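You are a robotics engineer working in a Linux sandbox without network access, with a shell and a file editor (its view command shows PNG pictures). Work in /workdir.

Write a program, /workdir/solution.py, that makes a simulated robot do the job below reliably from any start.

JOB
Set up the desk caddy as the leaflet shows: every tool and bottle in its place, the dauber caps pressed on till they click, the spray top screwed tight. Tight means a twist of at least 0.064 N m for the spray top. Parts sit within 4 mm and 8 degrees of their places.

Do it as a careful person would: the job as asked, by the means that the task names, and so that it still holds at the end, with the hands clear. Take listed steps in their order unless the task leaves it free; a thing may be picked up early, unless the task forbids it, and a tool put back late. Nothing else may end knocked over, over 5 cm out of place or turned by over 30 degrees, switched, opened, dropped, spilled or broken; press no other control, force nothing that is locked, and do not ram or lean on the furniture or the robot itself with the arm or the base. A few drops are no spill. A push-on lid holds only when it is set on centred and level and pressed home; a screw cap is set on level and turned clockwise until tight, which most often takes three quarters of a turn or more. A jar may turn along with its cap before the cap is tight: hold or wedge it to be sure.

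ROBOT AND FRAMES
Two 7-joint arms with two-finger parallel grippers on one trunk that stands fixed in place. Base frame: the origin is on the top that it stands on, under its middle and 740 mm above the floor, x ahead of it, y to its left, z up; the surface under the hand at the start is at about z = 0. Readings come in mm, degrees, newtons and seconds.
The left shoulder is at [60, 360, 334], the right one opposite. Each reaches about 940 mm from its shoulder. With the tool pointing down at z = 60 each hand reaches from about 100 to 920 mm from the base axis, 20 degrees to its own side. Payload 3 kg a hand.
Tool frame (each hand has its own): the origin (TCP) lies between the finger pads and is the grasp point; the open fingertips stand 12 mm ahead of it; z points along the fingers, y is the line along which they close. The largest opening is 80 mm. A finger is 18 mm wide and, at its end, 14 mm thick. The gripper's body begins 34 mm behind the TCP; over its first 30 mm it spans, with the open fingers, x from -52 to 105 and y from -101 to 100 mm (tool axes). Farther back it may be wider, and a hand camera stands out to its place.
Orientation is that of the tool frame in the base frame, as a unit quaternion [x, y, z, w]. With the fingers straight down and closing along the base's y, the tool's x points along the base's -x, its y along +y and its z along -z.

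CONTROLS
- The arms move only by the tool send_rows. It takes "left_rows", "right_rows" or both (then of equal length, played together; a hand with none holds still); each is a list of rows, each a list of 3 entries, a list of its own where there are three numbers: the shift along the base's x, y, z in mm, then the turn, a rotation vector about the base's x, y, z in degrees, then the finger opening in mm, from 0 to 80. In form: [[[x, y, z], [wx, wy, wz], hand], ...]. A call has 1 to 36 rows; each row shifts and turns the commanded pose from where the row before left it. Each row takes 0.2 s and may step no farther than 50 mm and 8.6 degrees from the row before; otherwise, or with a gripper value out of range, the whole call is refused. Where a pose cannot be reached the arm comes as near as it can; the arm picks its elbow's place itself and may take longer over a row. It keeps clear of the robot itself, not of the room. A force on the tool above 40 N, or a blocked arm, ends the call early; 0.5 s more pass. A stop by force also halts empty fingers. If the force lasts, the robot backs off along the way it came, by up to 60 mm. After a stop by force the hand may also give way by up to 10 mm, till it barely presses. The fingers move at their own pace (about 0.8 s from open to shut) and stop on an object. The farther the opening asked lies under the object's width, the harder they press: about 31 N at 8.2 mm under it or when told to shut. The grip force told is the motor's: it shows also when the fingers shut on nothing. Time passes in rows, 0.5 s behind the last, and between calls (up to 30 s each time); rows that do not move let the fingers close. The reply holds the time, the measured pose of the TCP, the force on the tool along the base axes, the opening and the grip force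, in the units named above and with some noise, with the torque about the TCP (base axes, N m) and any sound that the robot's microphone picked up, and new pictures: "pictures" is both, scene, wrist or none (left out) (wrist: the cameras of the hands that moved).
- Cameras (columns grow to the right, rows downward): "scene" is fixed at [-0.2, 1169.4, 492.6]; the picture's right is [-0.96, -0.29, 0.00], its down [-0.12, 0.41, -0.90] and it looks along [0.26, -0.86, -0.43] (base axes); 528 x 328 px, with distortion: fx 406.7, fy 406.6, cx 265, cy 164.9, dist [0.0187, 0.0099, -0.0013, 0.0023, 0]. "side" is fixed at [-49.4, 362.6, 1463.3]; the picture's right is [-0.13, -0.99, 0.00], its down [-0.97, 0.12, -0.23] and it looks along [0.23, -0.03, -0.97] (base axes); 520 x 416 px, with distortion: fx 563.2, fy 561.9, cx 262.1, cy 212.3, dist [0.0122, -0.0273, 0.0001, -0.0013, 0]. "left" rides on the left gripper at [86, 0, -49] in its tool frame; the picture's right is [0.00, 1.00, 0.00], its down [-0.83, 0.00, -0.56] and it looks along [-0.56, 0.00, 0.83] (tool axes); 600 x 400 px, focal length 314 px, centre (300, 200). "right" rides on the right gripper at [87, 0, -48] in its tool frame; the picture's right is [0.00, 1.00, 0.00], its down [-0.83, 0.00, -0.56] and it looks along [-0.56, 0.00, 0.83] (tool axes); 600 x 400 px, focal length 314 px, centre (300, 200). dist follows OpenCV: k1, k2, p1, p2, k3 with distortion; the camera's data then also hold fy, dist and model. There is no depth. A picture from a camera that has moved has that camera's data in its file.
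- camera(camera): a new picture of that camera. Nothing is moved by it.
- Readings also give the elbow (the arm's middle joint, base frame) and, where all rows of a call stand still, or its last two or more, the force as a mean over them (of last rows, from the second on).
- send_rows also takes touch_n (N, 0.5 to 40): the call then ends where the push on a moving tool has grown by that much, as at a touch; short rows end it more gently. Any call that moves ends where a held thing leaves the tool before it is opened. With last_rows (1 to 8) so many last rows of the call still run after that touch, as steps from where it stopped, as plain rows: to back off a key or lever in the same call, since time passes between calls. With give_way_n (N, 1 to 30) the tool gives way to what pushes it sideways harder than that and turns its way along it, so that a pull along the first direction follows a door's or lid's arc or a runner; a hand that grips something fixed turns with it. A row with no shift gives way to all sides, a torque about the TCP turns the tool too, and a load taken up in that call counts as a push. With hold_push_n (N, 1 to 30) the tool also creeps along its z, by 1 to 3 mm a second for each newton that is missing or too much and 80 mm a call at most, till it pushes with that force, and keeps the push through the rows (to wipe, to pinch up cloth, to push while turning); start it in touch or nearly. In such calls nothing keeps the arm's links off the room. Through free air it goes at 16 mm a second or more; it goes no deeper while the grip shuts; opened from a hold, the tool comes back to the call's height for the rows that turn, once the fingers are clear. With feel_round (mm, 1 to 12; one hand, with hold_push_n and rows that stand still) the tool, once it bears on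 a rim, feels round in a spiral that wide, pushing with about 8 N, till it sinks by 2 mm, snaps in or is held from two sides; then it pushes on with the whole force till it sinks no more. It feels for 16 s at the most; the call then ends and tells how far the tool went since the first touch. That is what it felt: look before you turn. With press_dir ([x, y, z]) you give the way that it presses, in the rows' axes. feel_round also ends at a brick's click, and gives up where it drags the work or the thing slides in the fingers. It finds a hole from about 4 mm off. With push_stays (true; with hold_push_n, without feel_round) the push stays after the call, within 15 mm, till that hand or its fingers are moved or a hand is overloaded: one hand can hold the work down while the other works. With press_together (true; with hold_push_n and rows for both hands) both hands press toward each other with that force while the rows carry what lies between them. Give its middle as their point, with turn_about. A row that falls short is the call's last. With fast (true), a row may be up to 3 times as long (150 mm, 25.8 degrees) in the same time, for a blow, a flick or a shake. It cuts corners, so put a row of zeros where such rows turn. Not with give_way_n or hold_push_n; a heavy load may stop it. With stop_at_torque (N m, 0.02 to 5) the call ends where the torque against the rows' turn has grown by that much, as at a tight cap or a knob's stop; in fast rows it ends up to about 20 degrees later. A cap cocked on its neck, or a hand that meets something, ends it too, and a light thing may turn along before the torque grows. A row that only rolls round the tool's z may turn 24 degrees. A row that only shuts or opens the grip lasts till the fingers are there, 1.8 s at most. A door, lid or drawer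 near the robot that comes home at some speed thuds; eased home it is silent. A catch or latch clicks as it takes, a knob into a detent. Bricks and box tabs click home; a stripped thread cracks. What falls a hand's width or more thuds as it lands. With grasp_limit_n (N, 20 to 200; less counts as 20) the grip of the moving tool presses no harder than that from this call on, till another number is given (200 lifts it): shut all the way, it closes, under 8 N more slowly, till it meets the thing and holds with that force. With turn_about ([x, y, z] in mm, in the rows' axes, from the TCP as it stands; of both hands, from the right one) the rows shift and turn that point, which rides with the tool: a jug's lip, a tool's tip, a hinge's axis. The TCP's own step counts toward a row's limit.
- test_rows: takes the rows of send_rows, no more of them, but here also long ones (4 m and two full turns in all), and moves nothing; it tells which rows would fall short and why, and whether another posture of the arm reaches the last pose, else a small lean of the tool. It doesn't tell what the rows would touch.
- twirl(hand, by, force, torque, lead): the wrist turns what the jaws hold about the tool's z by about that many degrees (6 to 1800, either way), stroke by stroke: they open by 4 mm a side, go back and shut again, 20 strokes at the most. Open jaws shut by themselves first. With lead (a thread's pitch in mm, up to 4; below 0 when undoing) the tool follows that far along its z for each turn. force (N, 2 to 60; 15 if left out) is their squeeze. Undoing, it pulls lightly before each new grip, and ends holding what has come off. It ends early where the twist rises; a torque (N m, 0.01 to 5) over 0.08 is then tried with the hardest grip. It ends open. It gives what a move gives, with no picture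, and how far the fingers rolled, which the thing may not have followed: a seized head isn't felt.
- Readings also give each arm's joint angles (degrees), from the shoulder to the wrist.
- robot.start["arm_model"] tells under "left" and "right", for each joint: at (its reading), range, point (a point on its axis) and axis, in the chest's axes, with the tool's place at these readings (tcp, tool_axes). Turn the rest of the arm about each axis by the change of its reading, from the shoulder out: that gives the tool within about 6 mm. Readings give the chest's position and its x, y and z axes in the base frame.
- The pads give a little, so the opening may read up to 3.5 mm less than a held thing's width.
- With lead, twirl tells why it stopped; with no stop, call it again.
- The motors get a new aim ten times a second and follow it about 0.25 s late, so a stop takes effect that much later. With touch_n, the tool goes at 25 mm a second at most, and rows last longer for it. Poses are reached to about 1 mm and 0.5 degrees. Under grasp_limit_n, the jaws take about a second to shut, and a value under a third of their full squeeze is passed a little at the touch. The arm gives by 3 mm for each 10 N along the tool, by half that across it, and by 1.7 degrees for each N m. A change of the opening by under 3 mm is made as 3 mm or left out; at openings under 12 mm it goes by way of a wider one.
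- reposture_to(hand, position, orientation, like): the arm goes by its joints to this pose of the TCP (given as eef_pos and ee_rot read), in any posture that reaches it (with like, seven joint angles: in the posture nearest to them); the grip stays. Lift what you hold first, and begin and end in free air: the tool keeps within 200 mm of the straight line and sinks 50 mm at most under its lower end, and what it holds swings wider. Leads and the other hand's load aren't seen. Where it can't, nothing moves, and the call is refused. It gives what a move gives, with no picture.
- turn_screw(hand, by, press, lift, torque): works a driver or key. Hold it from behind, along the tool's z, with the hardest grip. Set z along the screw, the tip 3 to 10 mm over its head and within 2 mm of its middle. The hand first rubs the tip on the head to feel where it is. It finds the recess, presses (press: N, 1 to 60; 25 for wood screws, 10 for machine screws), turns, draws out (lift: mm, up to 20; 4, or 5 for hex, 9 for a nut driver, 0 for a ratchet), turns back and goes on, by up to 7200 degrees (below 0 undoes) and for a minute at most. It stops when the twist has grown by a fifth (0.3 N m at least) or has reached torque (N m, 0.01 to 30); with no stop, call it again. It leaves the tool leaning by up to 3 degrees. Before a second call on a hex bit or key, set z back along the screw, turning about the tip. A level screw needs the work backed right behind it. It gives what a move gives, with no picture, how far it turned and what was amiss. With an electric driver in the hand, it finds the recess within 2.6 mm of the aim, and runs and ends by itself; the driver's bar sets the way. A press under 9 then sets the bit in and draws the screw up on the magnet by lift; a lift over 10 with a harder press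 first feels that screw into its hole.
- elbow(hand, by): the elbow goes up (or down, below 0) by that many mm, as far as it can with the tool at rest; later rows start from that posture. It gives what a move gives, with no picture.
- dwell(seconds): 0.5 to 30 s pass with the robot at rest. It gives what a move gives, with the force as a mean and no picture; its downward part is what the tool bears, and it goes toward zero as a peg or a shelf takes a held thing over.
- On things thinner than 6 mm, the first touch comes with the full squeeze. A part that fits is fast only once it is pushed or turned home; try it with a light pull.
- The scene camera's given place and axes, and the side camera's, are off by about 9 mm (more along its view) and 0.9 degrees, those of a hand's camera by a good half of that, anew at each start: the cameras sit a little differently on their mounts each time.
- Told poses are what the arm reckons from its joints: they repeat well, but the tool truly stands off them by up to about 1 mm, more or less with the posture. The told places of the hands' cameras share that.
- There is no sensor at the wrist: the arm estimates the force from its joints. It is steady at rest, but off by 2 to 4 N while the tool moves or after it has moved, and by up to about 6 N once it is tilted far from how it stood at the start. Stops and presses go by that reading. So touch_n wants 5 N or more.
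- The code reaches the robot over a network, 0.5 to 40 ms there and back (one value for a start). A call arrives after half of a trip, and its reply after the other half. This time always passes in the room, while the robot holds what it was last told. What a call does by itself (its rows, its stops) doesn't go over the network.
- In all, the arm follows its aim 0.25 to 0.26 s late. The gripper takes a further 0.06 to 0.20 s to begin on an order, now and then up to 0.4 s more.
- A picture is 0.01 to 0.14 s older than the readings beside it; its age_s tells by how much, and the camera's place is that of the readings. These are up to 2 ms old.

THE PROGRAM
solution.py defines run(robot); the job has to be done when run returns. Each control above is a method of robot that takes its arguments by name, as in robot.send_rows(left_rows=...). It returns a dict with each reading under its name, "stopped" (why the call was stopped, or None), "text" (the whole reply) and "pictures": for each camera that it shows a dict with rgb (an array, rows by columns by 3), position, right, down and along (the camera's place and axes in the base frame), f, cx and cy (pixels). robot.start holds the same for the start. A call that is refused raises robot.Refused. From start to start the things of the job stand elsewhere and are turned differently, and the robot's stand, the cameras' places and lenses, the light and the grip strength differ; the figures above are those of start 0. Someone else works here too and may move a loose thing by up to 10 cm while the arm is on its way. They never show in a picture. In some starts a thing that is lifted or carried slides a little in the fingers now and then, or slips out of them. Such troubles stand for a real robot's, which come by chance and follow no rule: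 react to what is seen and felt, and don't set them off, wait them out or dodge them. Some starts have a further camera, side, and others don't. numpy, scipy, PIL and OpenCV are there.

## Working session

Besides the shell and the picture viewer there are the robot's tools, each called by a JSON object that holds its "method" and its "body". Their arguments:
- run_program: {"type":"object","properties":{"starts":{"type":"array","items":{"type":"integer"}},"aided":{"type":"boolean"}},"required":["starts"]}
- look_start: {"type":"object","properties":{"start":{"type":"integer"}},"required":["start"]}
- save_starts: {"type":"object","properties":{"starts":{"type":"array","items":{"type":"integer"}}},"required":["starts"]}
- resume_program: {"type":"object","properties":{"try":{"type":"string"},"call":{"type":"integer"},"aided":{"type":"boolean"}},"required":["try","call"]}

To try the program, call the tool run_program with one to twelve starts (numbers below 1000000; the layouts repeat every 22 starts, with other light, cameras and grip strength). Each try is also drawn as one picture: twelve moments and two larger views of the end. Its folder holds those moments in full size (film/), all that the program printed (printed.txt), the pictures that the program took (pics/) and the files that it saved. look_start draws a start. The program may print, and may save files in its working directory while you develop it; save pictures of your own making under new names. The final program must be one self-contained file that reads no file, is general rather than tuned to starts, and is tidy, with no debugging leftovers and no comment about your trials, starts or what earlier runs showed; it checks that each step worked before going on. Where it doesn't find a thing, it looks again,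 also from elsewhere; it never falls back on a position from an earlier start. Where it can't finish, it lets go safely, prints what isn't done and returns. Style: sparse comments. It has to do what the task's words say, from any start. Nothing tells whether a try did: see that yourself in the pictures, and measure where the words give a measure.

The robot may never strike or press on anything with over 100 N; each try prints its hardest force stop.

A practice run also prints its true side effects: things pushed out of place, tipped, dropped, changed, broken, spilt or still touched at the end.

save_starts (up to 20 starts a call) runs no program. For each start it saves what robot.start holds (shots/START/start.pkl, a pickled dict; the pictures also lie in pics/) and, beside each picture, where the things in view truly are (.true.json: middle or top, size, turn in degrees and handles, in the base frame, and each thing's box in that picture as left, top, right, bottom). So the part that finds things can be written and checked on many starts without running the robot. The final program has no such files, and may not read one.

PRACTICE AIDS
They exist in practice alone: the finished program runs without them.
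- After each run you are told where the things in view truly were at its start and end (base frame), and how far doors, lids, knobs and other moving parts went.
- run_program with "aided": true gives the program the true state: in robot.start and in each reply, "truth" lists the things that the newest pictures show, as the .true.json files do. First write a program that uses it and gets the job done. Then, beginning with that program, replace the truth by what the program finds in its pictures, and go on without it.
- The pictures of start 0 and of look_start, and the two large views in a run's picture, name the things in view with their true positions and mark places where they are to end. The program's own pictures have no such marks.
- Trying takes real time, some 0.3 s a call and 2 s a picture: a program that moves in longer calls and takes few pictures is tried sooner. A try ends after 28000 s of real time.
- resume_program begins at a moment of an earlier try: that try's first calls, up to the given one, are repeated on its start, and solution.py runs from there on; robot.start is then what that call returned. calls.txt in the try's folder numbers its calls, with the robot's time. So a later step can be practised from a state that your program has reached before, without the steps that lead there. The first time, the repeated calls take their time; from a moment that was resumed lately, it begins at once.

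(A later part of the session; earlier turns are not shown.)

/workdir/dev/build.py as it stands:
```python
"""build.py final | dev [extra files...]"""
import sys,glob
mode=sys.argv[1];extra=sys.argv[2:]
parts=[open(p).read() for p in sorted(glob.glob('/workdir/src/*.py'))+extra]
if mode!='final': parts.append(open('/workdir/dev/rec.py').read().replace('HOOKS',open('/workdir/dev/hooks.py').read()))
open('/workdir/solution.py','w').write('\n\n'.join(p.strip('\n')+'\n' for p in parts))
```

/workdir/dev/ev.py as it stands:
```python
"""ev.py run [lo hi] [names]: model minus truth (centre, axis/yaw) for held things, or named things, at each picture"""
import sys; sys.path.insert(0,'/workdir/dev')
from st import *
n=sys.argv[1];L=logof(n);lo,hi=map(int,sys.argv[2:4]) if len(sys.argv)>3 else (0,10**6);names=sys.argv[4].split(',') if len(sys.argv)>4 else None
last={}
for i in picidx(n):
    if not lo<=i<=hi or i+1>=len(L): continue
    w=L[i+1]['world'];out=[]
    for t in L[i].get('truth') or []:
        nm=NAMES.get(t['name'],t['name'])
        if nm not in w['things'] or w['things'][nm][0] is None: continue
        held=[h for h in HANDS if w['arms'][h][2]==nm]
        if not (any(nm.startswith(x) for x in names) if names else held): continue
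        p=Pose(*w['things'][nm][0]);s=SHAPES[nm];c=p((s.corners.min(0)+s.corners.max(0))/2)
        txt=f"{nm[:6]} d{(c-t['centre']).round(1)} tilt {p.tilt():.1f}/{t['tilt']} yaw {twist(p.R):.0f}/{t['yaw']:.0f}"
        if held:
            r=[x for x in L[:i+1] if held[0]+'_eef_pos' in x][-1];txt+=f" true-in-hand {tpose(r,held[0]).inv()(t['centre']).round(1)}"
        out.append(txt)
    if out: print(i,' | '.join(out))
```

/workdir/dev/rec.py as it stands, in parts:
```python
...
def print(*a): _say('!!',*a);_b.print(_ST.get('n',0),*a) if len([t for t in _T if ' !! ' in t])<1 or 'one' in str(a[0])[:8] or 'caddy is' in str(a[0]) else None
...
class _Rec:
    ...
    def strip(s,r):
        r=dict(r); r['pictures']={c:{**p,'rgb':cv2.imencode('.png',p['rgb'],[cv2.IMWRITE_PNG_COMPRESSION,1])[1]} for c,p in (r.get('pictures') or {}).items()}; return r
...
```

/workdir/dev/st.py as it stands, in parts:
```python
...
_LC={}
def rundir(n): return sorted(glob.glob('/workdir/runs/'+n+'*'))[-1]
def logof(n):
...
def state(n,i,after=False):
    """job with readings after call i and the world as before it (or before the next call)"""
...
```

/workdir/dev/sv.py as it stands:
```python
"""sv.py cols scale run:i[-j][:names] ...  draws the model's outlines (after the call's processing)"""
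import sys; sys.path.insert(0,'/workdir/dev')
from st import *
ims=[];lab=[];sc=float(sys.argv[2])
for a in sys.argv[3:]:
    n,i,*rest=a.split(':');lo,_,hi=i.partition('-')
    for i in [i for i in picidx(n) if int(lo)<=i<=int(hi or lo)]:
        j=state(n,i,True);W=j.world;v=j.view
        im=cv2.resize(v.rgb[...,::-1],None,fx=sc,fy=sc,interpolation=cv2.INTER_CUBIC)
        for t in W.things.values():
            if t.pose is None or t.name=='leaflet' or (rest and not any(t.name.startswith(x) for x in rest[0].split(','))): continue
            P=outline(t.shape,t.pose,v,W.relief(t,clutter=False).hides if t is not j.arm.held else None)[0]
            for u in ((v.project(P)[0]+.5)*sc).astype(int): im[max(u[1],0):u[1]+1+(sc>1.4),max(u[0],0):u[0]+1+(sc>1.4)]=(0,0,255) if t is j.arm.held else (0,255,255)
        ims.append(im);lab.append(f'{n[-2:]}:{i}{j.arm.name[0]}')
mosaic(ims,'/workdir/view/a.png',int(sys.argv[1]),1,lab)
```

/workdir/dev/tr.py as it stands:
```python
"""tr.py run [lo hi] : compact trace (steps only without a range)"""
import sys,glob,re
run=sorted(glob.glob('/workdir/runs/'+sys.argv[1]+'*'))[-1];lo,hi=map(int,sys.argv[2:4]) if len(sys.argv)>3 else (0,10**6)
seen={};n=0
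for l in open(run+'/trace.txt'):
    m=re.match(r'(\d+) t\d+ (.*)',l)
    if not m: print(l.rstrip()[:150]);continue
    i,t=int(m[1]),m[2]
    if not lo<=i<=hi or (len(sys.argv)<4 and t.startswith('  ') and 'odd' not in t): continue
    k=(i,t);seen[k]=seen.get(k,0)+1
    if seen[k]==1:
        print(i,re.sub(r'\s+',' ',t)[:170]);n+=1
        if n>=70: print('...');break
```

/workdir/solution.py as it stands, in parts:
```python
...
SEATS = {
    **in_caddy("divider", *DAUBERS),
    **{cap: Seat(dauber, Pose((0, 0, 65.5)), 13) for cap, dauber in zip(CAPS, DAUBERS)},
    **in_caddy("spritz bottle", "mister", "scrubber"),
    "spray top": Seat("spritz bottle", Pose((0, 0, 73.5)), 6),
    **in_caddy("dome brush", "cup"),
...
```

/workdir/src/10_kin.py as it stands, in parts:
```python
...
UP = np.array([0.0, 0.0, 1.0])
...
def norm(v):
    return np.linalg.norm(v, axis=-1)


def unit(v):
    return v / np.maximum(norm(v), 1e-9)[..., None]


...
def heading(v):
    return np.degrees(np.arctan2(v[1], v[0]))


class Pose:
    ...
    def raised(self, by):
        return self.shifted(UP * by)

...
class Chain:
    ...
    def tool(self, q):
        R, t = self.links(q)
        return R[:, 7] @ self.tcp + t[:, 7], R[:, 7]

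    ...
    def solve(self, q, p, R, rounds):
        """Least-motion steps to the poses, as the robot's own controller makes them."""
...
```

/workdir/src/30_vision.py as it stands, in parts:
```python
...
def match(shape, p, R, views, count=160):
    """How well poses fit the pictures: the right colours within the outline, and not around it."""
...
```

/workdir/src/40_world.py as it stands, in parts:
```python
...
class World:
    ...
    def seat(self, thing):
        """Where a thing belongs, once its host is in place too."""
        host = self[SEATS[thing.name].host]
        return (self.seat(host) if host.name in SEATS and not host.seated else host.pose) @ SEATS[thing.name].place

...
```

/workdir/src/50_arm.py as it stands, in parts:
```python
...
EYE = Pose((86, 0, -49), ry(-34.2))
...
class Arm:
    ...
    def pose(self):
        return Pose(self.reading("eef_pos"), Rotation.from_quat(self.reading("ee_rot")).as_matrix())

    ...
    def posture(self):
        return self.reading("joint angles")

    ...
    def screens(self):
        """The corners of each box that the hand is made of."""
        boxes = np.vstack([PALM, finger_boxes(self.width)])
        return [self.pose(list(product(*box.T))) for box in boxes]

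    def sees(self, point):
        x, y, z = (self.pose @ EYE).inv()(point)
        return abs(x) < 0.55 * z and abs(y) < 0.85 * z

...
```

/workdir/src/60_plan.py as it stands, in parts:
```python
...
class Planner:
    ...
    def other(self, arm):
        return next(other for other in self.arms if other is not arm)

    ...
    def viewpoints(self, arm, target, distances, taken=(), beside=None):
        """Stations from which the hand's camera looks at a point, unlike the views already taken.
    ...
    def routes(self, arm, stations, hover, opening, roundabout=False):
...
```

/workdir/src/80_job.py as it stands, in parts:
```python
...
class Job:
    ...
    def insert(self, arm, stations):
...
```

View /workdir/view/a.png

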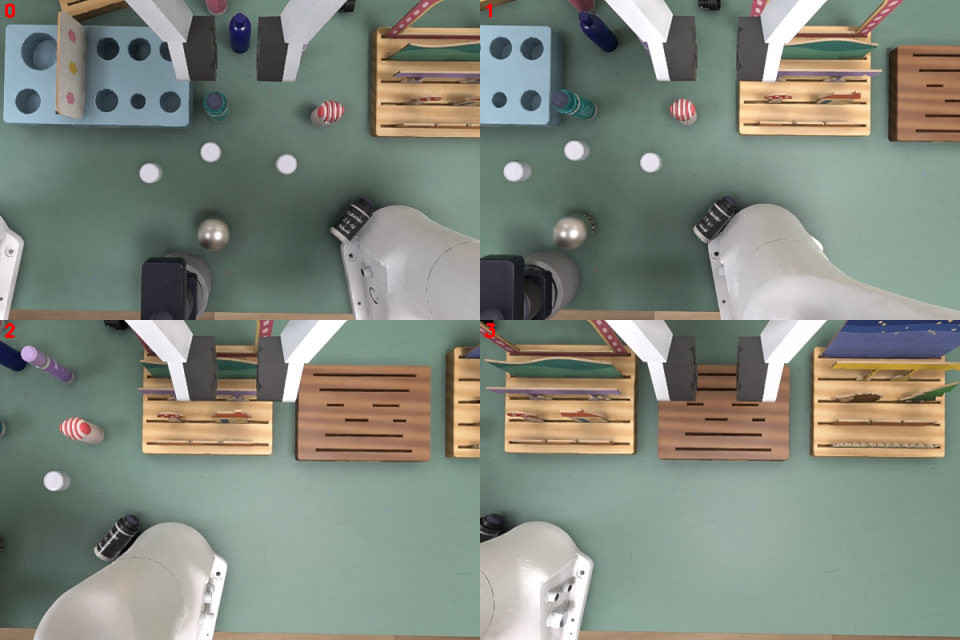

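```bash
cd /workdir && cat > /tmp/d3.py <<'E'
import sys; sys.path.insert(0,'/workdir/dev')
from st import *
for n,i in(('030_start49',290),('030_start49',459),('030_start49',505),('030_start64',488),('030_start64',558),('030_start64',66),('030_start64',172)):
    j=state(n,i,True);W=j.world;P=j.planner
    arm=[a for a in j.arms if a.held and not a.parked][0];o=P.other(arm);t=arm.held
    goal=arm.pose.raised(-SEATS[t.name].depth-12);low,_=arm.chain.solve(arm.posture[None],goal.p[None],goal.R[None],8)
    class V: pass
    taken=[];t0=time.time();out=[]
    for k in range(2):
        s=P.viewpoints(o,t.pose.p,(220,280,340,420,500),taken,np.r_[[arm.posture],low])
        if not s: out.append('none');break
        r=P.routes(o,s,0,80)
        if not r: out.append('noroute');break
        s0=r[0].station;v=V();v.pose=s0.tool@EYE;taken.append(v);d=v.pose.p-t.pose.p
        out.append('n%d c%.1f/%.1f az%.0f el%.0f d%.0f sw%d'%(len(s),s0.cost,r[0].cost,heading(d),np.degrees(np.arcsin(unit(d)[2])),norm(d),len(r[0].swings)))
        o.readings.update({o.name+'_eef_pos':s0.tool.p,o.name+'_ee_rot':Rotation.from_matrix(s0.tool.R).as_quat(),o.name+'_joint angles':s0.posture})
    print(n[-2:],i,t.name,arm.name,t.pose.p.round(),'wrist az %.0f'%heading(-arm.pose.R[:,2]),'sees',arm.sees(W.seat(t)(UP*SEATS[t.name].depth)),out,'%.0fs'%(time.time()-t0));arm.screens()
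E
OMP_NUM_THREADS=1 python /tmp/d3.py
```

```text
49 290 glue pen right [346. 224.  96.] wrist az -2 sees False ['n50 c3.4/8.4 az90 el39 d420 sw1', 'n50 c4.6/9.6 az-150 el39 d340 sw1'] 1s
49 459 detail brush left [359. 242.  99.] wrist az 42 sees False ['n66 c0.9/7.7 az-120 el39 d220 sw0', 'n66 c2.3/5.8 az-60 el39 d280 sw0'] 1s
49 505 mop brush left [374. 223.  95.] wrist az -48 sees True ['n14 c2.0/8.0 az-150 el39 d340 sw2', 'n14 c6.8/7.7 az180 el39 d280 sw0'] 1s
64 488 glue pen right [354. 217. 103.] wrist az -2 sees True ['n40 c4.7/9.2 az90 el39 d500 sw0', 'n40 c5.3/9.6 az180 el56 d340 sw0'] 1s
64 558 detail brush left [371. 238.  96.] wrist az 73 sees False ['n56 c0.8/9.0 az-120 el39 d220 sw0', 'n56 c1.2/7.1 az-30 el39 d280 sw0'] 2s
64 66 divider right [336. 149.  42.] wrist az -180 sees True ['n35 c2.6/7.6 az30 el39 d280 sw1', 'n35 c3.4/6.6 az-30 el39 d340 sw0'] 1s
64 172 second cap left [377.  64.  97.] wrist az -71 sees True ['none'] 0s
```

```bash
cd /workdir && python dev/build.py dev && python -c "
import solution"
```

```text
(no output)
```

{"method": "run_program", "body": {"starts": [220,221,222,223,224,225,226,227,228,229,230,231], "aided": true}}

```text
start 220: the program ran to its end; ended at 344 s after 257 calls; force stops 0; side effects: none; picture: runs/031_start220/film.png
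truly, at the start (base frame, mm): desk caddy middle [320.0, 344.0, 15.0], turned -91.0 degrees; spotted cup middle [456.0, 462.0, 39.0], turned -85.0 degrees; dome brush middle [184.0, 210.0, 28.0], turned -17.0 degrees; caddy divider middle [444.0, 296.0, 44.0], turned -86.0 degrees; pocket ruler middle [256.0, 636.0, 16.0], turned 176.0 degrees; paper creaser middle [345.0, 639.0, 17.0], turned 176.0 degrees; black dauber middle [443.0, -27.0, 39.0], turned 28.0 degrees; teal dauber middle [500.0, 126.0, 39.0], turned -143.0 degrees; pink dauber middle [519.0, 32.0, 39.0], turned -134.0 degrees; spritz bottle middle [530.0, -115.0, 40.0], turned -2.0 degrees; mini mister middle [437.0, 168.0, 41.0], turned -65.0 degrees; stamp scrubber middle [340.0, 137.0, 31.0], turned 5.0 degrees; mop brush middle [211.0, 632.0, 20.0], turned 176.0 degrees; glue pen middle [302.0, 646.0, 20.0], turned 176.0 degrees; detail brush middle [389.0, 629.0, 19.0], turned 176.0 degrees; dauber cap middle [159.0, 444.0, 10.0], turned 11.0 degrees
truly, at the end (base frame, mm): desk caddy middle [320.0, 344.0, 15.0], turned -91.0 degrees; spotted cup middle [456.0, 462.0, 39.0], turned -85.0 degrees; dome brush middle [184.0, 210.0, 28.0], turned -17.0 degrees; caddy divider middle [309.0, 365.0, 59.0], turned -1.0 degrees; pocket ruler middle [256.0, 636.0, 16.0], turned 176.0 degrees; paper creaser middle [345.0, 639.0, 17.0], turned 176.0 degrees; black dauber middle [443.0, -27.0, 39.0], turned 28.0 degrees; teal dauber middle [500.0, 126.0, 39.0], turned -143.0 degrees; pink dauber middle [519.0, 32.0, 39.0], turned -134.0 degrees; spritz bottle middle [530.0, -115.0, 40.0], turned -2.0 degrees; mini mister middle [437.0, 168.0, 41.0], turned -65.0 degrees; stamp scrubber middle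 [340.0, 137.0, 31.0], turned 5.0 degrees; mop brush middle [211.0, 632.0, 20.0], turned 176.0 degrees; glue pen middle [302.0, 646.0, 20.0], turned 176.0 degrees; detail brush middle [389.0, 629.0, 19.0], turned 176.0 degrees; dauber cap middle [159.0, 444.0, 10.0], turned 11.0 degrees
CRASH RuntimeError('dev cap')

start 221: the program ran to its end; ended at 957 s after 567 calls; force stops 0; side effects: none; picture: runs/031_start221/film.png
truly, at the start (base frame, mm): desk caddy middle [305.0, 309.0, 15.0], turned -91.0 degrees; spotted cup middle [456.0, 420.0, 39.0], turned -149.0 degrees; dome brush middle [135.0, 230.0, 28.0], turned 2.0 degrees; caddy divider middle [489.0, 257.0, 44.0], turned -82.0 degrees; pocket ruler middle [227.0, 643.0, 16.0], turned 176.0 degrees; paper creaser middle [315.0, 647.0, 17.0], turned 176.0 degrees; black dauber middle [384.0, -54.0, 39.0], turned 49.0 degrees; teal dauber middle [491.0, 104.0, 39.0], turned 56.0 degrees; pink dauber middle [494.0, 45.0, 39.0], turned 171.0 degrees; spritz bottle middle [138.0, 70.0, 40.0], turned 7.0 degrees; mini mister middle [126.0, 131.0, 41.0], turned 119.0 degrees; stamp scrubber middle [530.0, -35.0, 31.0], turned -82.0 degrees; mop brush middle [182.0, 638.0, 20.0], turned 176.0 degrees; glue pen middle [273.0, 654.0, 20.0], turned 176.0 degrees; detail brush middle [360.0, 637.0, 19.0], turned 176.0 degrees; dauber cap middle [182.0, 311.0, 10.0], turned 16.0 degrees
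truly, at the end (base frame, mm): desk caddy middle [306.0, 310.0, 15.0], turned -91.0 degrees; spotted cup middle [456.0, 420.0, 39.0], turned -149.0 degrees; dome brush middle [257.0, -17.0, 28.0], turned -177.0 degrees; caddy divider middle [307.0, 330.0, 46.0], turned -1.0 degrees; pocket ruler middle [227.0, 643.0, 16.0], turned 176.0 degrees; paper creaser middle [315.0, 647.0, 17.0], turned 176.0 degrees; black dauber middle [348.0, 293.0, 45.0], turned -88.0 degrees; teal dauber middle [347.0, 243.0, 45.0], turned 54.0 degrees; pink dauber middle [345.0, 193.0, 45.0], turned -161.0 degrees; spritz bottle middle [266.0, 294.0, 46.0], turned 121.0 degrees; mini mister middle [265.0, 245.0, 47.0], turned 103.0 degrees; stamp scrubber middle [264.0, 194.0, 37.0], turned 156.0 degrees; mop brush middle [182.0, 638.0, 20.0], turned 176.0 degrees; glue pen middle [273.0, 654.0, 20.0], turned 176.0 degrees; detail brush middle [360.0, 637.0, 19.0], turned 176.0 degrees; dauber cap middle [182.0, 311.0, 10.0], turned 16.0 degrees
CRASH RuntimeError('dev cap')

start 222: the program ran to its end; ended at 1345 s after 726 calls; force stops 0; side effects: caddy mop is still touched; picture: runs/031_start222/film.png
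truly, at the start (base frame, mm): desk caddy middle [308.0, 130.0, 15.0], turned -90.0 degrees; spotted cup middle [477.0, 229.0, 39.0], turned -61.0 degrees; dome brush middle [98.0, -17.0, 28.0], turned -123.0 degrees; caddy divider middle [458.0, 20.0, 44.0], turned -82.0 degrees; pocket ruler middle [293.0, 466.0, 16.0], turned 155.0 degrees; paper creaser middle [376.0, 438.0, 17.0], turned 155.0 degrees; black dauber middle [217.0, -103.0, 39.0], turned -46.0 degrees; teal dauber middle [452.0, -178.0, 39.0], turned -15.0 degrees; pink dauber middle [158.0, -239.0, 39.0], turned 130.0 degrees; spritz bottle middle [52.0, -155.0, 40.0], turned 114.0 degrees; mini mister middle [449.0, -84.0, 41.0], turned 50.0 degrees; stamp scrubber middle [595.0, -186.0, 31.0], turned 40.0 degrees; mop brush middle [249.0, 479.0, 20.0], turned 155.0 degrees; glue pen middle [339.0, 460.0, 20.0], turned 155.0 degrees; detail brush middle [414.0, 412.0, 19.0], turned 155.0 degrees; dauber cap middle [393.0, -126.0, 10.0], turned -35.0 degrees
truly, at the end (base frame, mm): desk caddy middle [308.0, 131.0, 15.0], turned -90.0 degrees; spotted cup middle [343.0, 233.0, 45.0], turned -89.0 degrees; dome brush middle [266.0, 240.0, 34.0], turned -63.0 degrees; caddy divider middle [308.0, 151.0, 46.0], turned 0.0 degrees; pocket ruler middle [294.0, 466.0, 16.0], turned 155.0 degrees; paper creaser middle [378.0, 437.0, 17.0], turned 155.0 degrees; black dauber middle [349.0, 114.0, 45.0], turned -107.0 degrees; teal dauber middle [350.0, 64.0, 45.0], turned -15.0 degrees; pink dauber middle [350.0, 15.0, 45.0], turned -20.0 degrees; spritz bottle middle [268.0, 115.0, 46.0], turned 133.0 degrees; mini mister middle [269.0, 65.0, 47.0], turned 126.0 degrees; stamp scrubber middle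 [268.0, 15.0, 37.0], turned 55.0 degrees; mop brush middle [356.0, 213.0, 189.0], turned -84.0 degrees; glue pen middle [329.0, 212.0, 73.0], turned 46.0 degrees; detail brush middle [343.0, 236.0, 85.0], turned 129.0 degrees; dauber cap middle [350.0, 15.0, 80.0], turned 10.0 degrees
CRASH RuntimeError('dev cap')

start 223: the program ran to its end; ended at 787 s after 375 calls; force stops 0; side effects: caddy mister is still touched; picture: runs/031_start223/film.png
truly, at the start (base frame, mm): desk caddy middle [323.0, 143.0, 15.0], turned -95.0 degrees; spotted cup middle [598.0, 391.0, 39.0], turned 138.0 degrees; dome brush middle [304.0, -95.0, 28.0], turned 55.0 degrees; caddy divider middle [470.0, 21.0, 44.0], turned -97.0 degrees; pocket ruler middle [366.0, 443.0, 16.0], turned 165.0 degrees; paper creaser middle [454.0, 430.0, 17.0], turned 165.0 degrees; black dauber middle [487.0, -235.0, 39.0], turned 23.0 degrees; teal dauber middle [184.0, -18.0, 39.0], turned 93.0 degrees; pink dauber middle [448.0, -144.0, 39.0], turned 163.0 degrees; spritz bottle middle [68.0, -160.0, 40.0], turned 94.0 degrees; mini mister middle [215.0, -125.0, 41.0], turned 42.0 degrees; stamp scrubber middle [253.0, -212.0, 31.0], turned 161.0 degrees; mop brush middle [321.0, 447.0, 20.0], turned 165.0 degrees; glue pen middle [413.0, 445.0, 20.0], turned 165.0 degrees; detail brush middle [495.0, 412.0, 19.0], turned 165.0 degrees; dauber cap middle [157.0, 168.0, 10.0], turned 170.0 degrees
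truly, at the end (base frame, mm): desk caddy middle [320.0, 144.0, 15.0], turned -97.0 degrees; spotted cup middle [598.0, 391.0, 39.0], turned 138.0 degrees; dome brush middle [304.0, -95.0, 28.0], turned 55.0 degrees; caddy divider middle [323.0, 164.0, 46.0], turned 173.0 degrees; pocket ruler middle [366.0, 443.0, 16.0], turned 165.0 degrees; paper creaser middle [454.0, 430.0, 17.0], turned 165.0 degrees; black dauber middle [360.0, 123.0, 45.0], turned 35.0 degrees; teal dauber middle [354.0, 74.0, 45.0], turned 74.0 degrees; pink dauber middle [349.0, 25.0, 45.0], turned 160.0 degrees; spritz bottle middle [278.0, 133.0, 46.0], turned -93.0 degrees; mini mister middle [272.0, 85.0, 98.0], turned 20.0 degrees; stamp scrubber middle [253.0, -212.0, 31.0], turned 161.0 degrees; mop brush middle [321.0, 447.0, 20.0], turned 165.0 degrees; glue pen middle [413.0, 445.0, 20.0], turned 165.0 degrees; detail brush middle [495.0, 412.0, 19.0], turned 165.0 degrees; dauber cap middle [354.0, 74.0, 80.0], turned 129.0 degrees
CRASH RuntimeError('dev cap')

start 224: the program ran to its end; ended at 703 s after 374 calls; force stops 1, the hardest at 50 N; side effects: caddy pink is still touched; picture: runs/031_start224/film.png
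truly, at the start (base frame, mm): desk caddy middle [316.0, 223.0, 15.0], turned -90.0 degrees; spotted cup middle [463.0, 13.0, 39.0], turned -94.0 degrees; dome brush middle [189.0, 138.0, 28.0], turned 103.0 degrees; caddy divider middle [479.0, 223.0, 44.0], turned -87.0 degrees; pocket ruler middle [222.0, 528.0, 16.0], turned 147.0 degrees; paper creaser middle [301.0, 489.0, 17.0], turned 147.0 degrees; black dauber middle [100.0, -56.0, 39.0], turned 172.0 degrees; teal dauber middle [182.0, 291.0, 39.0], turned -96.0 degrees; pink dauber middle [473.0, -98.0, 39.0], turned -145.0 degrees; spritz bottle middle [312.0, -48.0, 40.0], turned -140.0 degrees; mini mister middle [371.0, -79.0, 41.0], turned -130.0 degrees; stamp scrubber middle [228.0, -126.0, 31.0], turned 159.0 degrees; mop brush middle [180.0, 546.0, 20.0], turned 147.0 degrees; glue pen middle [267.0, 516.0, 20.0], turned 147.0 degrees; detail brush middle [335.0, 458.0, 19.0], turned 147.0 degrees; dauber cap middle [354.0, 22.0, 10.0], turned 134.0 degrees
truly, at the end (base frame, mm): desk caddy middle [317.0, 207.0, 15.0], turned -83.0 degrees; spotted cup middle [463.0, 13.0, 39.0], turned -94.0 degrees; dome brush middle [156.0, 43.0, 28.0], turned -107.0 degrees; caddy divider middle [305.0, 225.0, 59.0], turned 8.0 degrees; pocket ruler middle [222.0, 528.0, 16.0], turned 147.0 degrees; paper creaser middle [301.0, 489.0, 17.0], turned 147.0 degrees; black dauber middle [361.0, 197.0, 45.0], turned -177.0 degrees; teal dauber middle [441.0, 420.0, 39.0], turned 172.0 degrees; pink dauber middle [374.0, 107.0, 93.0], turned -153.0 degrees; spritz bottle middle [312.0, -48.0, 40.0], turned -140.0 degrees; mini mister middle [501.0, 621.0, 41.0], turned -130.0 degrees; stamp scrubber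 middle [228.0, -126.0, 31.0], turned 159.0 degrees; mop brush middle [180.0, 546.0, 20.0], turned 147.0 degrees; glue pen middle [267.0, 516.0, 20.0], turned 147.0 degrees; detail brush middle [335.0, 458.0, 19.0], turned 147.0 degrees; dauber cap middle [354.0, 22.0, 10.0], turned 134.0 degrees
CRASH RuntimeError('dev cap')

start 225: the program ran to its end; ended at 635 s after 301 calls; force stops 0; side effects: caddy black cap is still touched; picture: runs/031_start225/film.png
truly, at the start (base frame, mm): desk caddy middle [318.0, 140.0, 15.0], turned -92.0 degrees; spotted cup middle [116.0, 183.0, 39.0], turned -43.0 degrees; dome brush middle [330.0, -67.0, 28.0], turned -20.0 degrees; caddy divider middle [443.0, 90.0, 44.0], turned -92.0 degrees; pocket ruler middle [304.0, 433.0, 16.0], turned 177.0 degrees; paper creaser middle [392.0, 439.0, 17.0], turned 177.0 degrees; black dauber middle [328.0, -181.0, 39.0], turned 2.0 degrees; teal dauber middle [424.0, -80.0, 39.0], turned -75.0 degrees; pink dauber middle [614.0, -106.0, 39.0], turned 57.0 degrees; spritz bottle middle [195.0, 30.0, 40.0], turned 127.0 degrees; mini mister middle [497.0, -153.0, 41.0], turned -14.0 degrees; stamp scrubber middle [164.0, -221.0, 31.0], turned -81.0 degrees; mop brush middle [259.0, 428.0, 20.0], turned 177.0 degrees; glue pen middle [350.0, 445.0, 20.0], turned 177.0 degrees; detail brush middle [437.0, 429.0, 19.0], turned 177.0 degrees; dauber cap middle [363.0, -238.0, 10.0], turned -39.0 degrees
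truly, at the end (base frame, mm): desk caddy middle [321.0, 136.0, 15.0], turned -92.0 degrees; spotted cup middle [116.0, 183.0, 39.0], turned -43.0 degrees; dome brush middle [330.0, -67.0, 28.0], turned -20.0 degrees; caddy divider middle [323.0, 156.0, 46.0], turned 178.0 degrees; pocket ruler middle [304.0, 433.0, 16.0], turned 177.0 degrees; paper creaser middle [392.0, 439.0, 17.0], turned 177.0 degrees; black dauber middle [362.0, 119.0, 45.0], turned 5.0 degrees; teal dauber middle [361.0, 69.0, 45.0], turned -80.0 degrees; pink dauber middle [358.0, 18.0, 45.0], turned 143.0 degrees; spritz bottle middle [195.0, 30.0, 40.0], turned 127.0 degrees; mini mister middle [497.0, -153.0, 41.0], turned -14.0 degrees; stamp scrubber middle [164.0, -221.0, 31.0], turned -81.0 degrees; mop brush middle [259.0, 428.0, 20.0], turned 177.0 degrees; glue pen middle [350.0, 445.0, 20.0], turned 177.0 degrees; detail brush middle [437.0, 429.0, 19.0], turned 177.0 degrees; dauber cap middle [356.0, 20.0, 116.0], turned -38.0 degrees
CRASH RuntimeError('dev cap')

start 226: the program ran to its end; ended at 1227 s after 634 calls; force stops 1, the hardest at 40 N; side effects: caddy pen is still touched; picture: runs/031_start226/film.png
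truly, at the start (base frame, mm): desk caddy middle [308.0, 228.0, 15.0], turned -104.0 degrees; spotted cup middle [482.0, 303.0, 39.0], turned -110.0 degrees; dome brush middle [237.0, -10.0, 28.0], turned -140.0 degrees; caddy divider middle [458.0, 160.0, 44.0], turned -90.0 degrees; pocket ruler middle [378.0, 537.0, 16.0], turned 172.0 degrees; paper creaser middle [467.0, 534.0, 17.0], turned 172.0 degrees; black dauber middle [510.0, 171.0, 39.0], turned 178.0 degrees; teal dauber middle [250.0, -108.0, 39.0], turned 5.0 degrees; pink dauber middle [397.0, -86.0, 39.0], turned 16.0 degrees; spritz bottle middle [554.0, -20.0, 40.0], turned -118.0 degrees; mini mister middle [331.0, -21.0, 41.0], turned -166.0 degrees; stamp scrubber middle [633.0, -75.0, 31.0], turned -97.0 degrees; mop brush middle [333.0, 537.0, 20.0], turned 172.0 degrees; glue pen middle [425.0, 544.0, 20.0], turned 172.0 degrees; detail brush middle [511.0, 520.0, 19.0], turned 172.0 degrees; dauber cap middle [31.0, 133.0, 10.0], turned -87.0 degrees
truly, at the end (base frame, mm): desk caddy middle [309.0, 227.0, 15.0], turned -102.0 degrees; spotted cup middle [367.0, 322.0, 45.0], turned -103.0 degrees; dome brush middle [290.0, 342.0, 34.0], turned -32.0 degrees; caddy divider middle [314.0, 247.0, 46.0], turned -12.0 degrees; pocket ruler middle [378.0, 537.0, 16.0], turned 172.0 degrees; paper creaser middle [467.0, 534.0, 17.0], turned 172.0 degrees; black dauber middle [346.0, 203.0, 45.0], turned -114.0 degrees; teal dauber middle [336.0, 154.0, 45.0], turned 172.0 degrees; pink dauber middle [326.0, 105.0, 45.0], turned 70.0 degrees; spritz bottle middle [267.0, 221.0, 46.0], turned -144.0 degrees; mini mister middle [257.0, 172.0, 47.0], turned -163.0 degrees; stamp scrubber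 middle [246.0, 122.0, 37.0], turned -80.0 degrees; mop brush middle [333.0, 537.0, 20.0], turned 172.0 degrees; glue pen middle [349.0, 306.0, 167.0], turned 134.0 degrees; detail brush middle [511.0, 520.0, 19.0], turned 172.0 degrees; dauber cap middle [346.0, 203.0, 80.0], turned -84.0 degrees
CRASH RuntimeError('dev cap')

start 227: the program ran to its end; ended at 1185 s after 616 calls; force stops 0; side effects: caddy pen is still touched; picture: runs/031_start227/film.png
truly, at the start (base frame, mm): desk caddy middle [329.0, 39.0, 15.0], turned -95.0 degrees; spotted cup middle [485.0, 165.0, 39.0], turned -105.0 degrees; dome brush middle [146.0, -172.0, 28.0], turned 178.0 degrees; caddy divider middle [467.0, 22.0, 44.0], turned -87.0 degrees; pocket ruler middle [305.0, 352.0, 16.0], turned 169.0 degrees; paper creaser middle [393.0, 345.0, 17.0], turned 169.0 degrees; black dauber middle [478.0, -377.0, 39.0], turned -170.0 degrees; teal dauber middle [377.0, -177.0, 39.0], turned 176.0 degrees; pink dauber middle [422.0, -333.0, 39.0], turned -7.0 degrees; spritz bottle middle [149.0, -1.0, 40.0], turned 169.0 degrees; mini mister middle [393.0, -267.0, 41.0], turned 113.0 degrees; stamp scrubber middle [439.0, -211.0, 31.0], turned -48.0 degrees; mop brush middle [259.0, 353.0, 20.0], turned 169.0 degrees; glue pen middle [352.0, 357.0, 20.0], turned 169.0 degrees; detail brush middle [436.0, 329.0, 19.0], turned 169.0 degrees; dauber cap middle [153.0, 90.0, 10.0], turned 124.0 degrees
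truly, at the end (base frame, mm): desk caddy middle [331.0, 37.0, 15.0], turned -96.0 degrees; spotted cup middle [377.0, 137.0, 45.0], turned -95.0 degrees; dome brush middle [298.0, 150.0, 34.0], turned -114.0 degrees; caddy divider middle [333.0, 57.0, 46.0], turned -6.0 degrees; pocket ruler middle [275.0, 95.0, 81.0], turned -96.0 degrees; paper creaser middle [312.0, 91.0, 71.0], turned -95.0 degrees; black dauber middle [371.0, 16.0, 45.0], turned -68.0 degrees; teal dauber middle [367.0, -33.0, 45.0], turned 173.0 degrees; pink dauber middle [362.0, -83.0, 45.0], turned -12.0 degrees; spritz bottle middle [289.0, 25.0, 46.0], turned -26.0 degrees; mini mister middle [285.0, -25.0, 47.0], turned 93.0 degrees; stamp scrubber middle [280.0, -75.0, 37.0], turned 35.0 degrees; mop brush middle [259.0, 353.0, 20.0], turned 169.0 degrees; glue pen middle [362.0, 117.0, 168.0], turned 56.0 degrees; detail brush middle [437.0, 329.0, 19.0], turned 169.0 degrees; dauber cap middle [362.0, -83.0, 80.0], turned 116.0 degrees
CRASH RuntimeError('dev cap')

start 228: the program ran to its end; ended at 296 s after 199 calls; force stops 1, the hardest at 42 N; side effects: none; picture: runs/031_start228/film.png
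truly, at the start (base frame, mm): desk caddy middle [308.0, -70.0, 15.0], turned -90.0 degrees; spotted cup middle [468.0, 65.0, 39.0], turned -137.0 degrees; dome brush middle [272.0, -314.0, 28.0], turned 155.0 degrees; caddy divider middle [478.0, -177.0, 44.0], turned -81.0 degrees; pocket ruler middle [189.0, 203.0, 16.0], turned 176.0 degrees; paper creaser middle [278.0, 207.0, 17.0], turned 176.0 degrees; black dauber middle [594.0, -400.0, 39.0], turned 40.0 degrees; teal dauber middle [502.0, -312.0, 39.0], turned -61.0 degrees; pink dauber middle [295.0, -438.0, 39.0], turned 33.0 degrees; spritz bottle middle [402.0, -256.0, 40.0], turned 66.0 degrees; mini mister middle [300.0, -248.0, 41.0], turned 122.0 degrees; stamp scrubber middle [229.0, -406.0, 31.0], turned -123.0 degrees; mop brush middle [144.0, 198.0, 20.0], turned 176.0 degrees; glue pen middle [235.0, 214.0, 20.0], turned 176.0 degrees; detail brush middle [322.0, 196.0, 19.0], turned 176.0 degrees; dauber cap middle [162.0, -115.0, 10.0], turned 85.0 degrees
truly, at the end (base frame, mm): desk caddy middle [308.0, -71.0, 15.0], turned -92.0 degrees; spotted cup middle [468.0, 65.0, 39.0], turned -137.0 degrees; dome brush middle [272.0, -314.0, 28.0], turned 155.0 degrees; caddy divider middle [326.0, -52.0, 60.0], turned 179.0 degrees; pocket ruler middle [189.0, 203.0, 16.0], turned 176.0 degrees; paper creaser middle [278.0, 207.0, 17.0], turned 176.0 degrees; black dauber middle [594.0, -400.0, 39.0], turned 40.0 degrees; teal dauber middle [502.0, -312.0, 39.0], turned -61.0 degrees; pink dauber middle [295.0, -438.0, 39.0], turned 33.0 degrees; spritz bottle middle [402.0, -256.0, 40.0], turned 66.0 degrees; mini mister middle [300.0, -248.0, 41.0], turned 122.0 degrees; stamp scrubber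 middle [229.0, -406.0, 31.0], turned -123.0 degrees; mop brush middle [144.0, 198.0, 20.0], turned 176.0 degrees; glue pen middle [235.0, 214.0, 20.0], turned 176.0 degrees; detail brush middle [322.0, 196.0, 19.0], turned 176.0 degrees; dauber cap middle [162.0, -115.0, 10.0], turned 85.0 degrees
CRASH RuntimeError('dev cap')

start 229: the program ran to its end; ended at 1414 s after 773 calls; force stops 0; side effects: none; picture: runs/031_start229/film.png
truly, at the start (base frame, mm): desk caddy middle [308.0, 230.0, 15.0], turned -90.0 degrees; spotted cup middle [603.0, 489.0, 39.0], turned -107.0 degrees; dome brush middle [450.0, 229.0, 28.0], turned 142.0 degrees; caddy divider middle [442.0, 61.0, 44.0], turned -106.0 degrees; pocket ruler middle [346.0, 522.0, 16.0], turned 163.0 degrees; paper creaser middle [433.0, 506.0, 17.0], turned 163.0 degrees; black dauber middle [341.0, 32.0, 39.0], turned -20.0 degrees; teal dauber middle [453.0, -82.0, 39.0], turned 22.0 degrees; pink dauber middle [151.0, -168.0, 39.0], turned 25.0 degrees; spritz bottle middle [155.0, 119.0, 40.0], turned -62.0 degrees; mini mister middle [254.0, 21.0, 41.0], turned -61.0 degrees; stamp scrubber middle [297.0, -70.0, 31.0], turned -82.0 degrees; mop brush middle [301.0, 528.0, 20.0], turned 163.0 degrees; glue pen middle [393.0, 522.0, 20.0], turned 163.0 degrees; detail brush middle [474.0, 485.0, 19.0], turned 163.0 degrees; dauber cap middle [169.0, -97.0, 10.0], turned -63.0 degrees
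truly, at the end (base frame, mm): desk caddy middle [308.0, 232.0, 15.0], turned -90.0 degrees; spotted cup middle [603.0, 489.0, 39.0], turned -107.0 degrees; dome brush middle [265.0, 341.0, 34.0], turned -142.0 degrees; caddy divider middle [308.0, 252.0, 46.0], turned 0.0 degrees; pocket ruler middle [249.0, 284.0, 81.0], turned -90.0 degrees; paper creaser middle [284.0, 284.0, 71.0], turned -90.0 degrees; black dauber middle [351.0, 216.0, 45.0], turned -112.0 degrees; teal dauber middle [349.0, 167.0, 45.0], turned 37.0 degrees; pink dauber middle [350.0, 116.0, 45.0], turned 163.0 degrees; spritz bottle middle [268.0, 216.0, 46.0], turned 104.0 degrees; mini mister middle [269.0, 166.0, 47.0], turned -61.0 degrees; stamp scrubber middle [268.0, 116.0, 37.0], turned 37.0 degrees; mop brush middle [301.0, 528.0, 20.0], turned 163.0 degrees; glue pen middle [393.0, 522.0, 20.0], turned 163.0 degrees; detail brush middle [474.0, 485.0, 19.0], turned 163.0 degrees; dauber cap middle [349.0, 167.0, 80.0], turned -79.0 degrees
773 Not done: cup, glue pen, detail brush, mop brush

start 230: the program ran to its end; ended at 1264 s after 644 calls; force stops 0; side effects: none; picture: runs/031_start230/film.png
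truly, at the start (base frame, mm): desk caddy middle [254.0, 280.0, 15.0], turned -90.0 degrees; spotted cup middle [395.0, 358.0, 39.0], turned -67.0 degrees; dome brush middle [21.0, 97.0, 28.0], turned -47.0 degrees; caddy divider middle [371.0, 220.0, 44.0], turned -88.0 degrees; pocket ruler middle [214.0, 558.0, 16.0], turned -154.0 degrees; paper creaser middle [289.0, 606.0, 17.0], turned -154.0 degrees; black dauber middle [234.0, -87.0, 39.0], turned 2.0 degrees; teal dauber middle [375.0, -45.0, 39.0], turned 100.0 degrees; pink dauber middle [122.0, 228.0, 39.0], turned -27.0 degrees; spritz bottle middle [195.0, -23.0, 40.0], turned -86.0 degrees; mini mister middle [376.0, 10.0, 41.0], turned -154.0 degrees; stamp scrubber middle [134.0, 152.0, 31.0], turned -41.0 degrees; mop brush middle [177.0, 532.0, 20.0], turned -154.0 degrees; glue pen middle [249.0, 591.0, 20.0], turned -154.0 degrees; detail brush middle [333.0, 619.0, 19.0], turned -154.0 degrees; dauber cap middle [278.0, 94.0, 10.0], turned -6.0 degrees
truly, at the end (base frame, mm): desk caddy middle [254.0, 280.0, 15.0], turned -90.0 degrees; spotted cup middle [292.0, 384.0, 45.0], turned -88.0 degrees; dome brush middle [212.0, 389.0, 34.0], turned -32.0 degrees; caddy divider middle [255.0, 300.0, 46.0], turned 180.0 degrees; pocket ruler middle [216.0, 559.0, 16.0], turned -154.0 degrees; paper creaser middle [290.0, 606.0, 17.0], turned -154.0 degrees; black dauber middle [297.0, 264.0, 45.0], turned -133.0 degrees; teal dauber middle [296.0, 214.0, 45.0], turned 100.0 degrees; pink dauber middle [296.0, 163.0, 45.0], turned -21.0 degrees; spritz bottle middle [215.0, 264.0, 46.0], turned 76.0 degrees; mini mister middle [213.0, 215.0, 47.0], turned -139.0 degrees; stamp scrubber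 middle [213.0, 165.0, 37.0], turned 109.0 degrees; mop brush middle [181.0, 534.0, 20.0], turned -154.0 degrees; glue pen middle [280.0, 364.0, 73.0], turned 71.0 degrees; detail brush middle [292.0, 387.0, 85.0], turned 128.0 degrees; dauber cap middle [296.0, 214.0, 80.0], turned -11.0 degrees
CRASH RuntimeError('dev cap')

start 231: the program ran to its end; ended at 1373 s after 863 calls; force stops 0; side effects: none; picture: runs/031_start231/film.png
truly, at the start (base frame, mm): desk caddy middle [308.0, 30.0, 15.0], turned -90.0 degrees; spotted cup middle [454.0, 118.0, 39.0], turned 69.0 degrees; dome brush middle [485.0, -305.0, 28.0], turned -151.0 degrees; caddy divider middle [506.0, -48.0, 44.0], turned -92.0 degrees; pocket ruler middle [246.0, 336.0, 16.0], turned -161.0 degrees; paper creaser middle [325.0, 375.0, 17.0], turned -161.0 degrees; black dauber middle [375.0, -278.0, 39.0], turned -172.0 degrees; teal dauber middle [291.0, -194.0, 39.0], turned 74.0 degrees; pink dauber middle [472.0, -216.0, 39.0], turned -163.0 degrees; spritz bottle middle [235.0, -285.0, 40.0], turned -125.0 degrees; mini mister middle [434.0, -138.0, 41.0], turned 97.0 degrees; stamp scrubber middle [108.0, -27.0, 31.0], turned 167.0 degrees; mop brush middle [206.0, 314.0, 20.0], turned -161.0 degrees; glue pen middle [284.0, 364.0, 20.0], turned -161.0 degrees; detail brush middle [371.0, 383.0, 19.0], turned -161.0 degrees; dauber cap middle [190.0, -117.0, 10.0], turned -179.0 degrees
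truly, at the end (base frame, mm): desk caddy middle [308.0, 22.0, 15.0], turned -93.0 degrees; spotted cup middle [349.0, 124.0, 45.0], turned -93.0 degrees; dome brush middle [271.0, 130.0, 34.0], turned 117.0 degrees; caddy divider middle [309.0, 42.0, 46.0], turned -3.0 degrees; pocket ruler middle [246.0, 337.0, 16.0], turned -161.0 degrees; paper creaser middle [326.0, 375.0, 17.0], turned -161.0 degrees; black dauber middle [350.0, 4.0, 45.0], turned 97.0 degrees; teal dauber middle [347.0, -45.0, 45.0], turned 74.0 degrees; pink dauber middle [346.0, -96.0, 45.0], turned -168.0 degrees; spritz bottle middle [267.0, 8.0, 46.0], turned 4.0 degrees; mini mister middle [266.0, -43.0, 47.0], turned 94.0 degrees; stamp scrubber middle [263.0, -93.0, 37.0], turned 44.0 degrees; mop brush middle [206.0, 315.0, 20.0], turned -161.0 degrees; glue pen middle [284.0, 365.0, 20.0], turned -161.0 degrees; detail brush middle [371.0, 383.0, 19.0], turned -161.0 degrees; dauber cap middle [350.0, 4.0, 80.0], turned -76.0 degrees
CRASH RuntimeError('dev cap')
```

```bash
cd /workdir && cat > dev/sb.py <<'E'
"""sb.py prefix : setbacks of each try, each with the step before it"""
import sys,glob,re
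for run in sorted(glob.glob('/workdir/runs/'+sys.argv[1]+'*')):
    out=[];step='';n=0;last=None
    for l in open(run+'/trace.txt'):
        m=re.match(r'(\d+) t(\d+) (.*)',l)
        if not m:
            if 'Error' in l and 'dev cap' not in l: out.append(l.strip()[:100])
            continue
        t=re.sub(r'\s+',' ',m[3]);last=m
        if m[3].startswith('!!'):
            key=t[3:70]
            if out and out[-1].endswith(key) or (out and out[-1].rstrip('+').endswith(key)): out[-1]+='+'
            else: out.append(f'{m[1]} {key}')
        elif 'odd' in t and 'snap' not in t: out.append(f'{m[1]} {t[:90]}')
        elif re.match('shove|set_aside|abandon',m[3]): out.append(f'{m[1]} {t[:40]}')
    print(run[-3:],f'L{int(run.split("start")[1])%22} t{last[2]}:',' | '.join(out))
E
python dev/sb.py 031
```

```text
220 L0 t344: 82 divider: it has shifted in the fingers | 89 divider: it won't go in+ | 149 divider: it has shifted in the fingers | 164 divider: the left hand finds no way there+++ | 209 abandon divider | 227 black dauber: the left hand finds no way there++
221 L1 t957: 59 set_aside third cap | 99 third cap: the right hand finds no way there | 99 set_aside dome brush | 157 third cap: the right hand finds no way there | 157 shove third cap right [-21. -77. 0.] | 193 third cap: the right hand finds no way there | 193 third cap: no hand gets at it+ | 491 spray top: the right hand fell short | 495 spray top: it isn't where it was | 549 spray top: the left hand shut to 0 mm, not 22+++
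222 L2 t1345: 447 glue pen: it won't go in+++++++ | 604 abandon glue pen | 690 mop brush: it won't go in++
223 L3 t787: 146 first cap: it has shifted in the fingers | 153 first cap: it won't go in++ | 226 second cap: it won't go in+ | 293 spritz bottle: it has shifted in the fingers | 300 spritz bottle: it won't go in | 312 spritz bottle: it has shifted in the fingers | 337 spritz bottle: it won't go in | 375 mister: it won't go in
224 L4 t703: 81 divider: it has shifted in the fingers | 89 set_aside third cap | 89 set_aside mister | 124 set_aside spray top | 124 set_aside dome brush | 238 teal dauber: the right hand finds no way there+ | 285 teal dauber: the right hand fell short+ | 289 teal dauber: stopped in row 18 (right hand): the force on the tool  | 296 teal dauber: it won't go in++ | 332 abandon teal dauber | 356 pink dauber: it won't go in+
225 L5 t635: 86 divider: it won't go in | 97 divider: it has shifted in the fingers | 117 set_aside spray top | 186 first cap: it has shifted in the fingers | 229 third cap: it won't go in | 241 third cap: it has shifted in the fingers++ | 277 third cap: it won't go in | 280 third cap: it has shifted in the fingers++ | 301 abandon third cap
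226 L6 t1227: 83 divider: it has shifted in the fingers | 91 divider: it won't go in | 103 divider: it has shifted in the fingers | 202 second cap: it has shifted in the fingers | 339 spray top: it has shifted in the fingers | 538 glue pen: it won't go in+++++
227 L7 t1185: 239 scrubber: it won't go in | 414 dome brush: it isn't where it was | 441 cup: it isn't where it was+++++++ | 616 glue pen: it won't go in
228 L8 t283: 69 divider: it has shifted in the fingers | 71 divider: the left hand fell short | 73 divider: stopped in row 13 (left hand): the force on the tool passe | 80 divider: it won't go in+ | 118 divider: it has shifted in the fingers+ | 151 divider: the right hand finds no way there | 151 abandon divider | 154 set_aside spray top | 154 set_aside cup | 169 cup: the right hand finds no way there++
229 L9 t1414: 298 spray top: it won't go in+++++ | 541 cup: no hand gets at it++ | 773 Not done: cup, glue pen, detail brush, mop brush
230 L10 t1264: 123 first cap: the right hand finds no way there | 465 glue pen: it won't go in+++++++ | 607 abandon glue pen | 644 mop brush: the left hand finds no way there | 644 mop brush: no hand gets at it
231 L11 t1374: 121 first cap: it has shifted in the fingers | 180 second cap: the left hand finds no way there | 234 third cap: the left hand finds no way there+ | 330 scrubber: it won't go in | 713 glue pen: the glue pen is nowhere to be seen | 747 detail brush: the detail brush is nowhere to be seen | 781 mop brush: no hand gets at it | 815 creaser: no hand gets at it | 857 ruler: the hand met something | 863 ruler: the right hand shut to 0 mm, not 22
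```

```bash
cd /workdir && export OMP_NUM_THREADS=1 && python dev/tr.py 031_start220 56 100 | grep -v travel | cut -c1-140; python dev/ev.py 031_start220 56 100
```

```text
65  calibrate [[7.1, -5.9, -11.6, 0.6, -0.1, -0.1], [-2.3, -1.0, 0.0, 0.0, -0.7, -0.1]][320. 346.3 -0. ] y-91.1 t0
65  find rack [302.7 643.8 0. ] y175.9 t0 0.60
65  find holder [444.2 298.1 0. ] y-85.8 t0 0.57
65  find cup [457.3 450.9 0. ] y-84.5 t0 0.61
65  find black dauber [443. -25.1 0. ] y-0.0 t0 0.55
65  find teal dauber [499.8 127.2 0. ] y-0.0 t0 0.50
65  find pink dauber [519.3 33.9 0. ] y-0.0 t0 0.55
65  find spritz bottle [ 530.8 -112.7 0. ] y-0.0 t0 0.48
65  find mister [437. 170.1 0. ] y-0.0 t0 0.67
65  find scrubber [339.5 138.8 0. ] y0.0 t0 0.68
65  find dome brush [183.9 211.8 0. ] y0.0 t0 0.49
65  find first cap [274.6 78.8 0. ] y-0.0 t0 0.74
65  find second cap [159.1 446.6 0. ] y-0.0 t0 0.73
65  find third cap [95.3 -7.6 0. ] y0.0 t0 0.70
65  find spray top [393.9 70.4 15. ] y-152.1 t105 0.53
65 take divider right s68 b0 y0 c0.8 at [444.3 298.1 4. ] y-85.9 t0
75  sight divider [ 0.8 -1.6 0. ] 0.2 0.77
76  feel False left [ 0. -0.5 -0.3] F[ 1. -1. -0.]
78  hold [ 0. -0. 0.] [ 0. -0. -0.] like 0.78 own w 3.1 
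78 insert divider right s68 b0 y-180 c0.1
82  hold [-17.7 -0.2 -4.1] [-0.5 -0.6 -1. ] like 0.93 own w 3.1 SLID
82  sight caddy [0.4 0.2 0. ] -0.0 0.91
82  aim [-17.5 0.8 -44. ] [ 0.7 -0.4 -0.9] True
82 !! divider: it has shifted in the fingers
82 insert divider right s72 b1 y-181 c0.0
85  hold [-0. -0. 0.1] [-0. 0.1 0. ] like 0.93 own w 3.1 
85  sight caddy [-0.2 -0. 0. ] 0.0 0.93
85  aim [ -0.4 -0.5 -47.9] [ 0.1 -0.1 -0.3] True
86  feel True left [-0.5 0.7 24.9] F[ 1. -1. 0.]
87  push [302.7 367.4 97.4] Fz7 Tz-0.05 
88  feel True left [ 0.5 -0.6 24.3] F[ 1. -2. 0.]
89 !! divider: it won't go in
89 insert divider right s72 b1 y-181 c0.0
92 refused reposture_to it found no way there; nothing moved
95 refused reposture_to it found no way there; nothing moved
98 refused reposture_to it found no way there; nothing moved
  File "solution.py", line 2369, in run
    try: _run(robot)
         ~~~~^^^^^^^
  File "solution.py", line 2282, in run
    job.work()
    ~~~~~~~~^^
  File "solution.py", line 2268, in work
    self.persist(thing, True, lambda: self.done(thing))
    ~~~~~~~~~~~~^^^^^^^^^^^^^^^^^^^^^^^^^^^^^^^^^^^^^^^
  File "solution.py", line 2204, in persist
    self.step(thing, to_seat)
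    ~~~~~~~~~^^^^^^^^^^^^^^^^
  File "solution.py", line 2189, in step
    return self.take(thing, pick)
           ~~~~~~~~~^^^^^^^^^^^^^
  File "solution.py", line 2326, in g
    r=f(s,*a,**k)
  File "solution.py", line 1966, in take
  File "solution.py", line 2326, in g
    r=f(s,*a,**k)
    self.make_way(arm, stations, BARE)
    ~~~~~~~~~~~~~^^^^^^^^^^^^^^^^^^^^^
  File "solution.py", line 1698, in make_way
    self.park(other, far=(near > far + 0.3).any())
    ~~~~~~~~~^^^^^^^^^^^^^^^^^^^^^^^^^^^^^^^^^^^^^
  File "solution.py", line 1690, in park
    ~~~~~~~~~~~^^^^^^^^^^^^^^^^^^^^^^^^^^^^^^^
  File "solution.py", line 2326, in g
    r=f(s,*a,**k)
    route = next((route for route in routes
                  if arm.can_glide(*route.rise, *([] if route.swings else [route.station.tool]))), None)
  File "solution.py", line 1709, in <genexpr>
    if arm.can_glide(*route.rise, *([] if route.swings else [route.station.tool]))), None)
       ~~~~~~~~~~~~~^^^^^^^^^^^^^^^^^^^^^^^^^^^^^^^^^^^^^^^^^^^^^^^^^^^^^^^^^^^^^^
  File "solution.py", line 1133, in can_glide
    return "fall short" not in self.robot.test_rows(**{f"{self.name}_rows": rows})["text"]
                               ~~~~~~~~~~~~~~~~~~~~^^^^^^^^^^^^^^^^^^^^^^^^^^^^^^^
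  File "solution.py", line 2312, in g
    if _ST.get('t',0)>CAP_T or sum(' !! ' in t for t in _T)>CAP_N: raise RuntimeError('dev cap')
                                                                   ^^^^^^^^^^^^^^^^^^^^^^^^^^^^^
RuntimeError: dev cap

78 divide d[0.5 0.7 0.5] tilt 0.4/0 yaw -86/-86 true-in-hand [ 0.1  0.6 28.2]
82 divide d[18.1  0.6 -4. ] tilt 0.8/0 yaw -0/-1 true-in-hand [-0.4  0.5 27.7]
85 divide d[17.9 -0.  -3.9] tilt 0.1/1 yaw -1/-2 true-in-hand [-0.2 -0.  27.7]
```

```bash
cd /workdir && export OMP_NUM_THREADS=1 && python dev/sv.py 2 0.9 031_start220:60-83:divider,caddy
```

```text
(no output)
```

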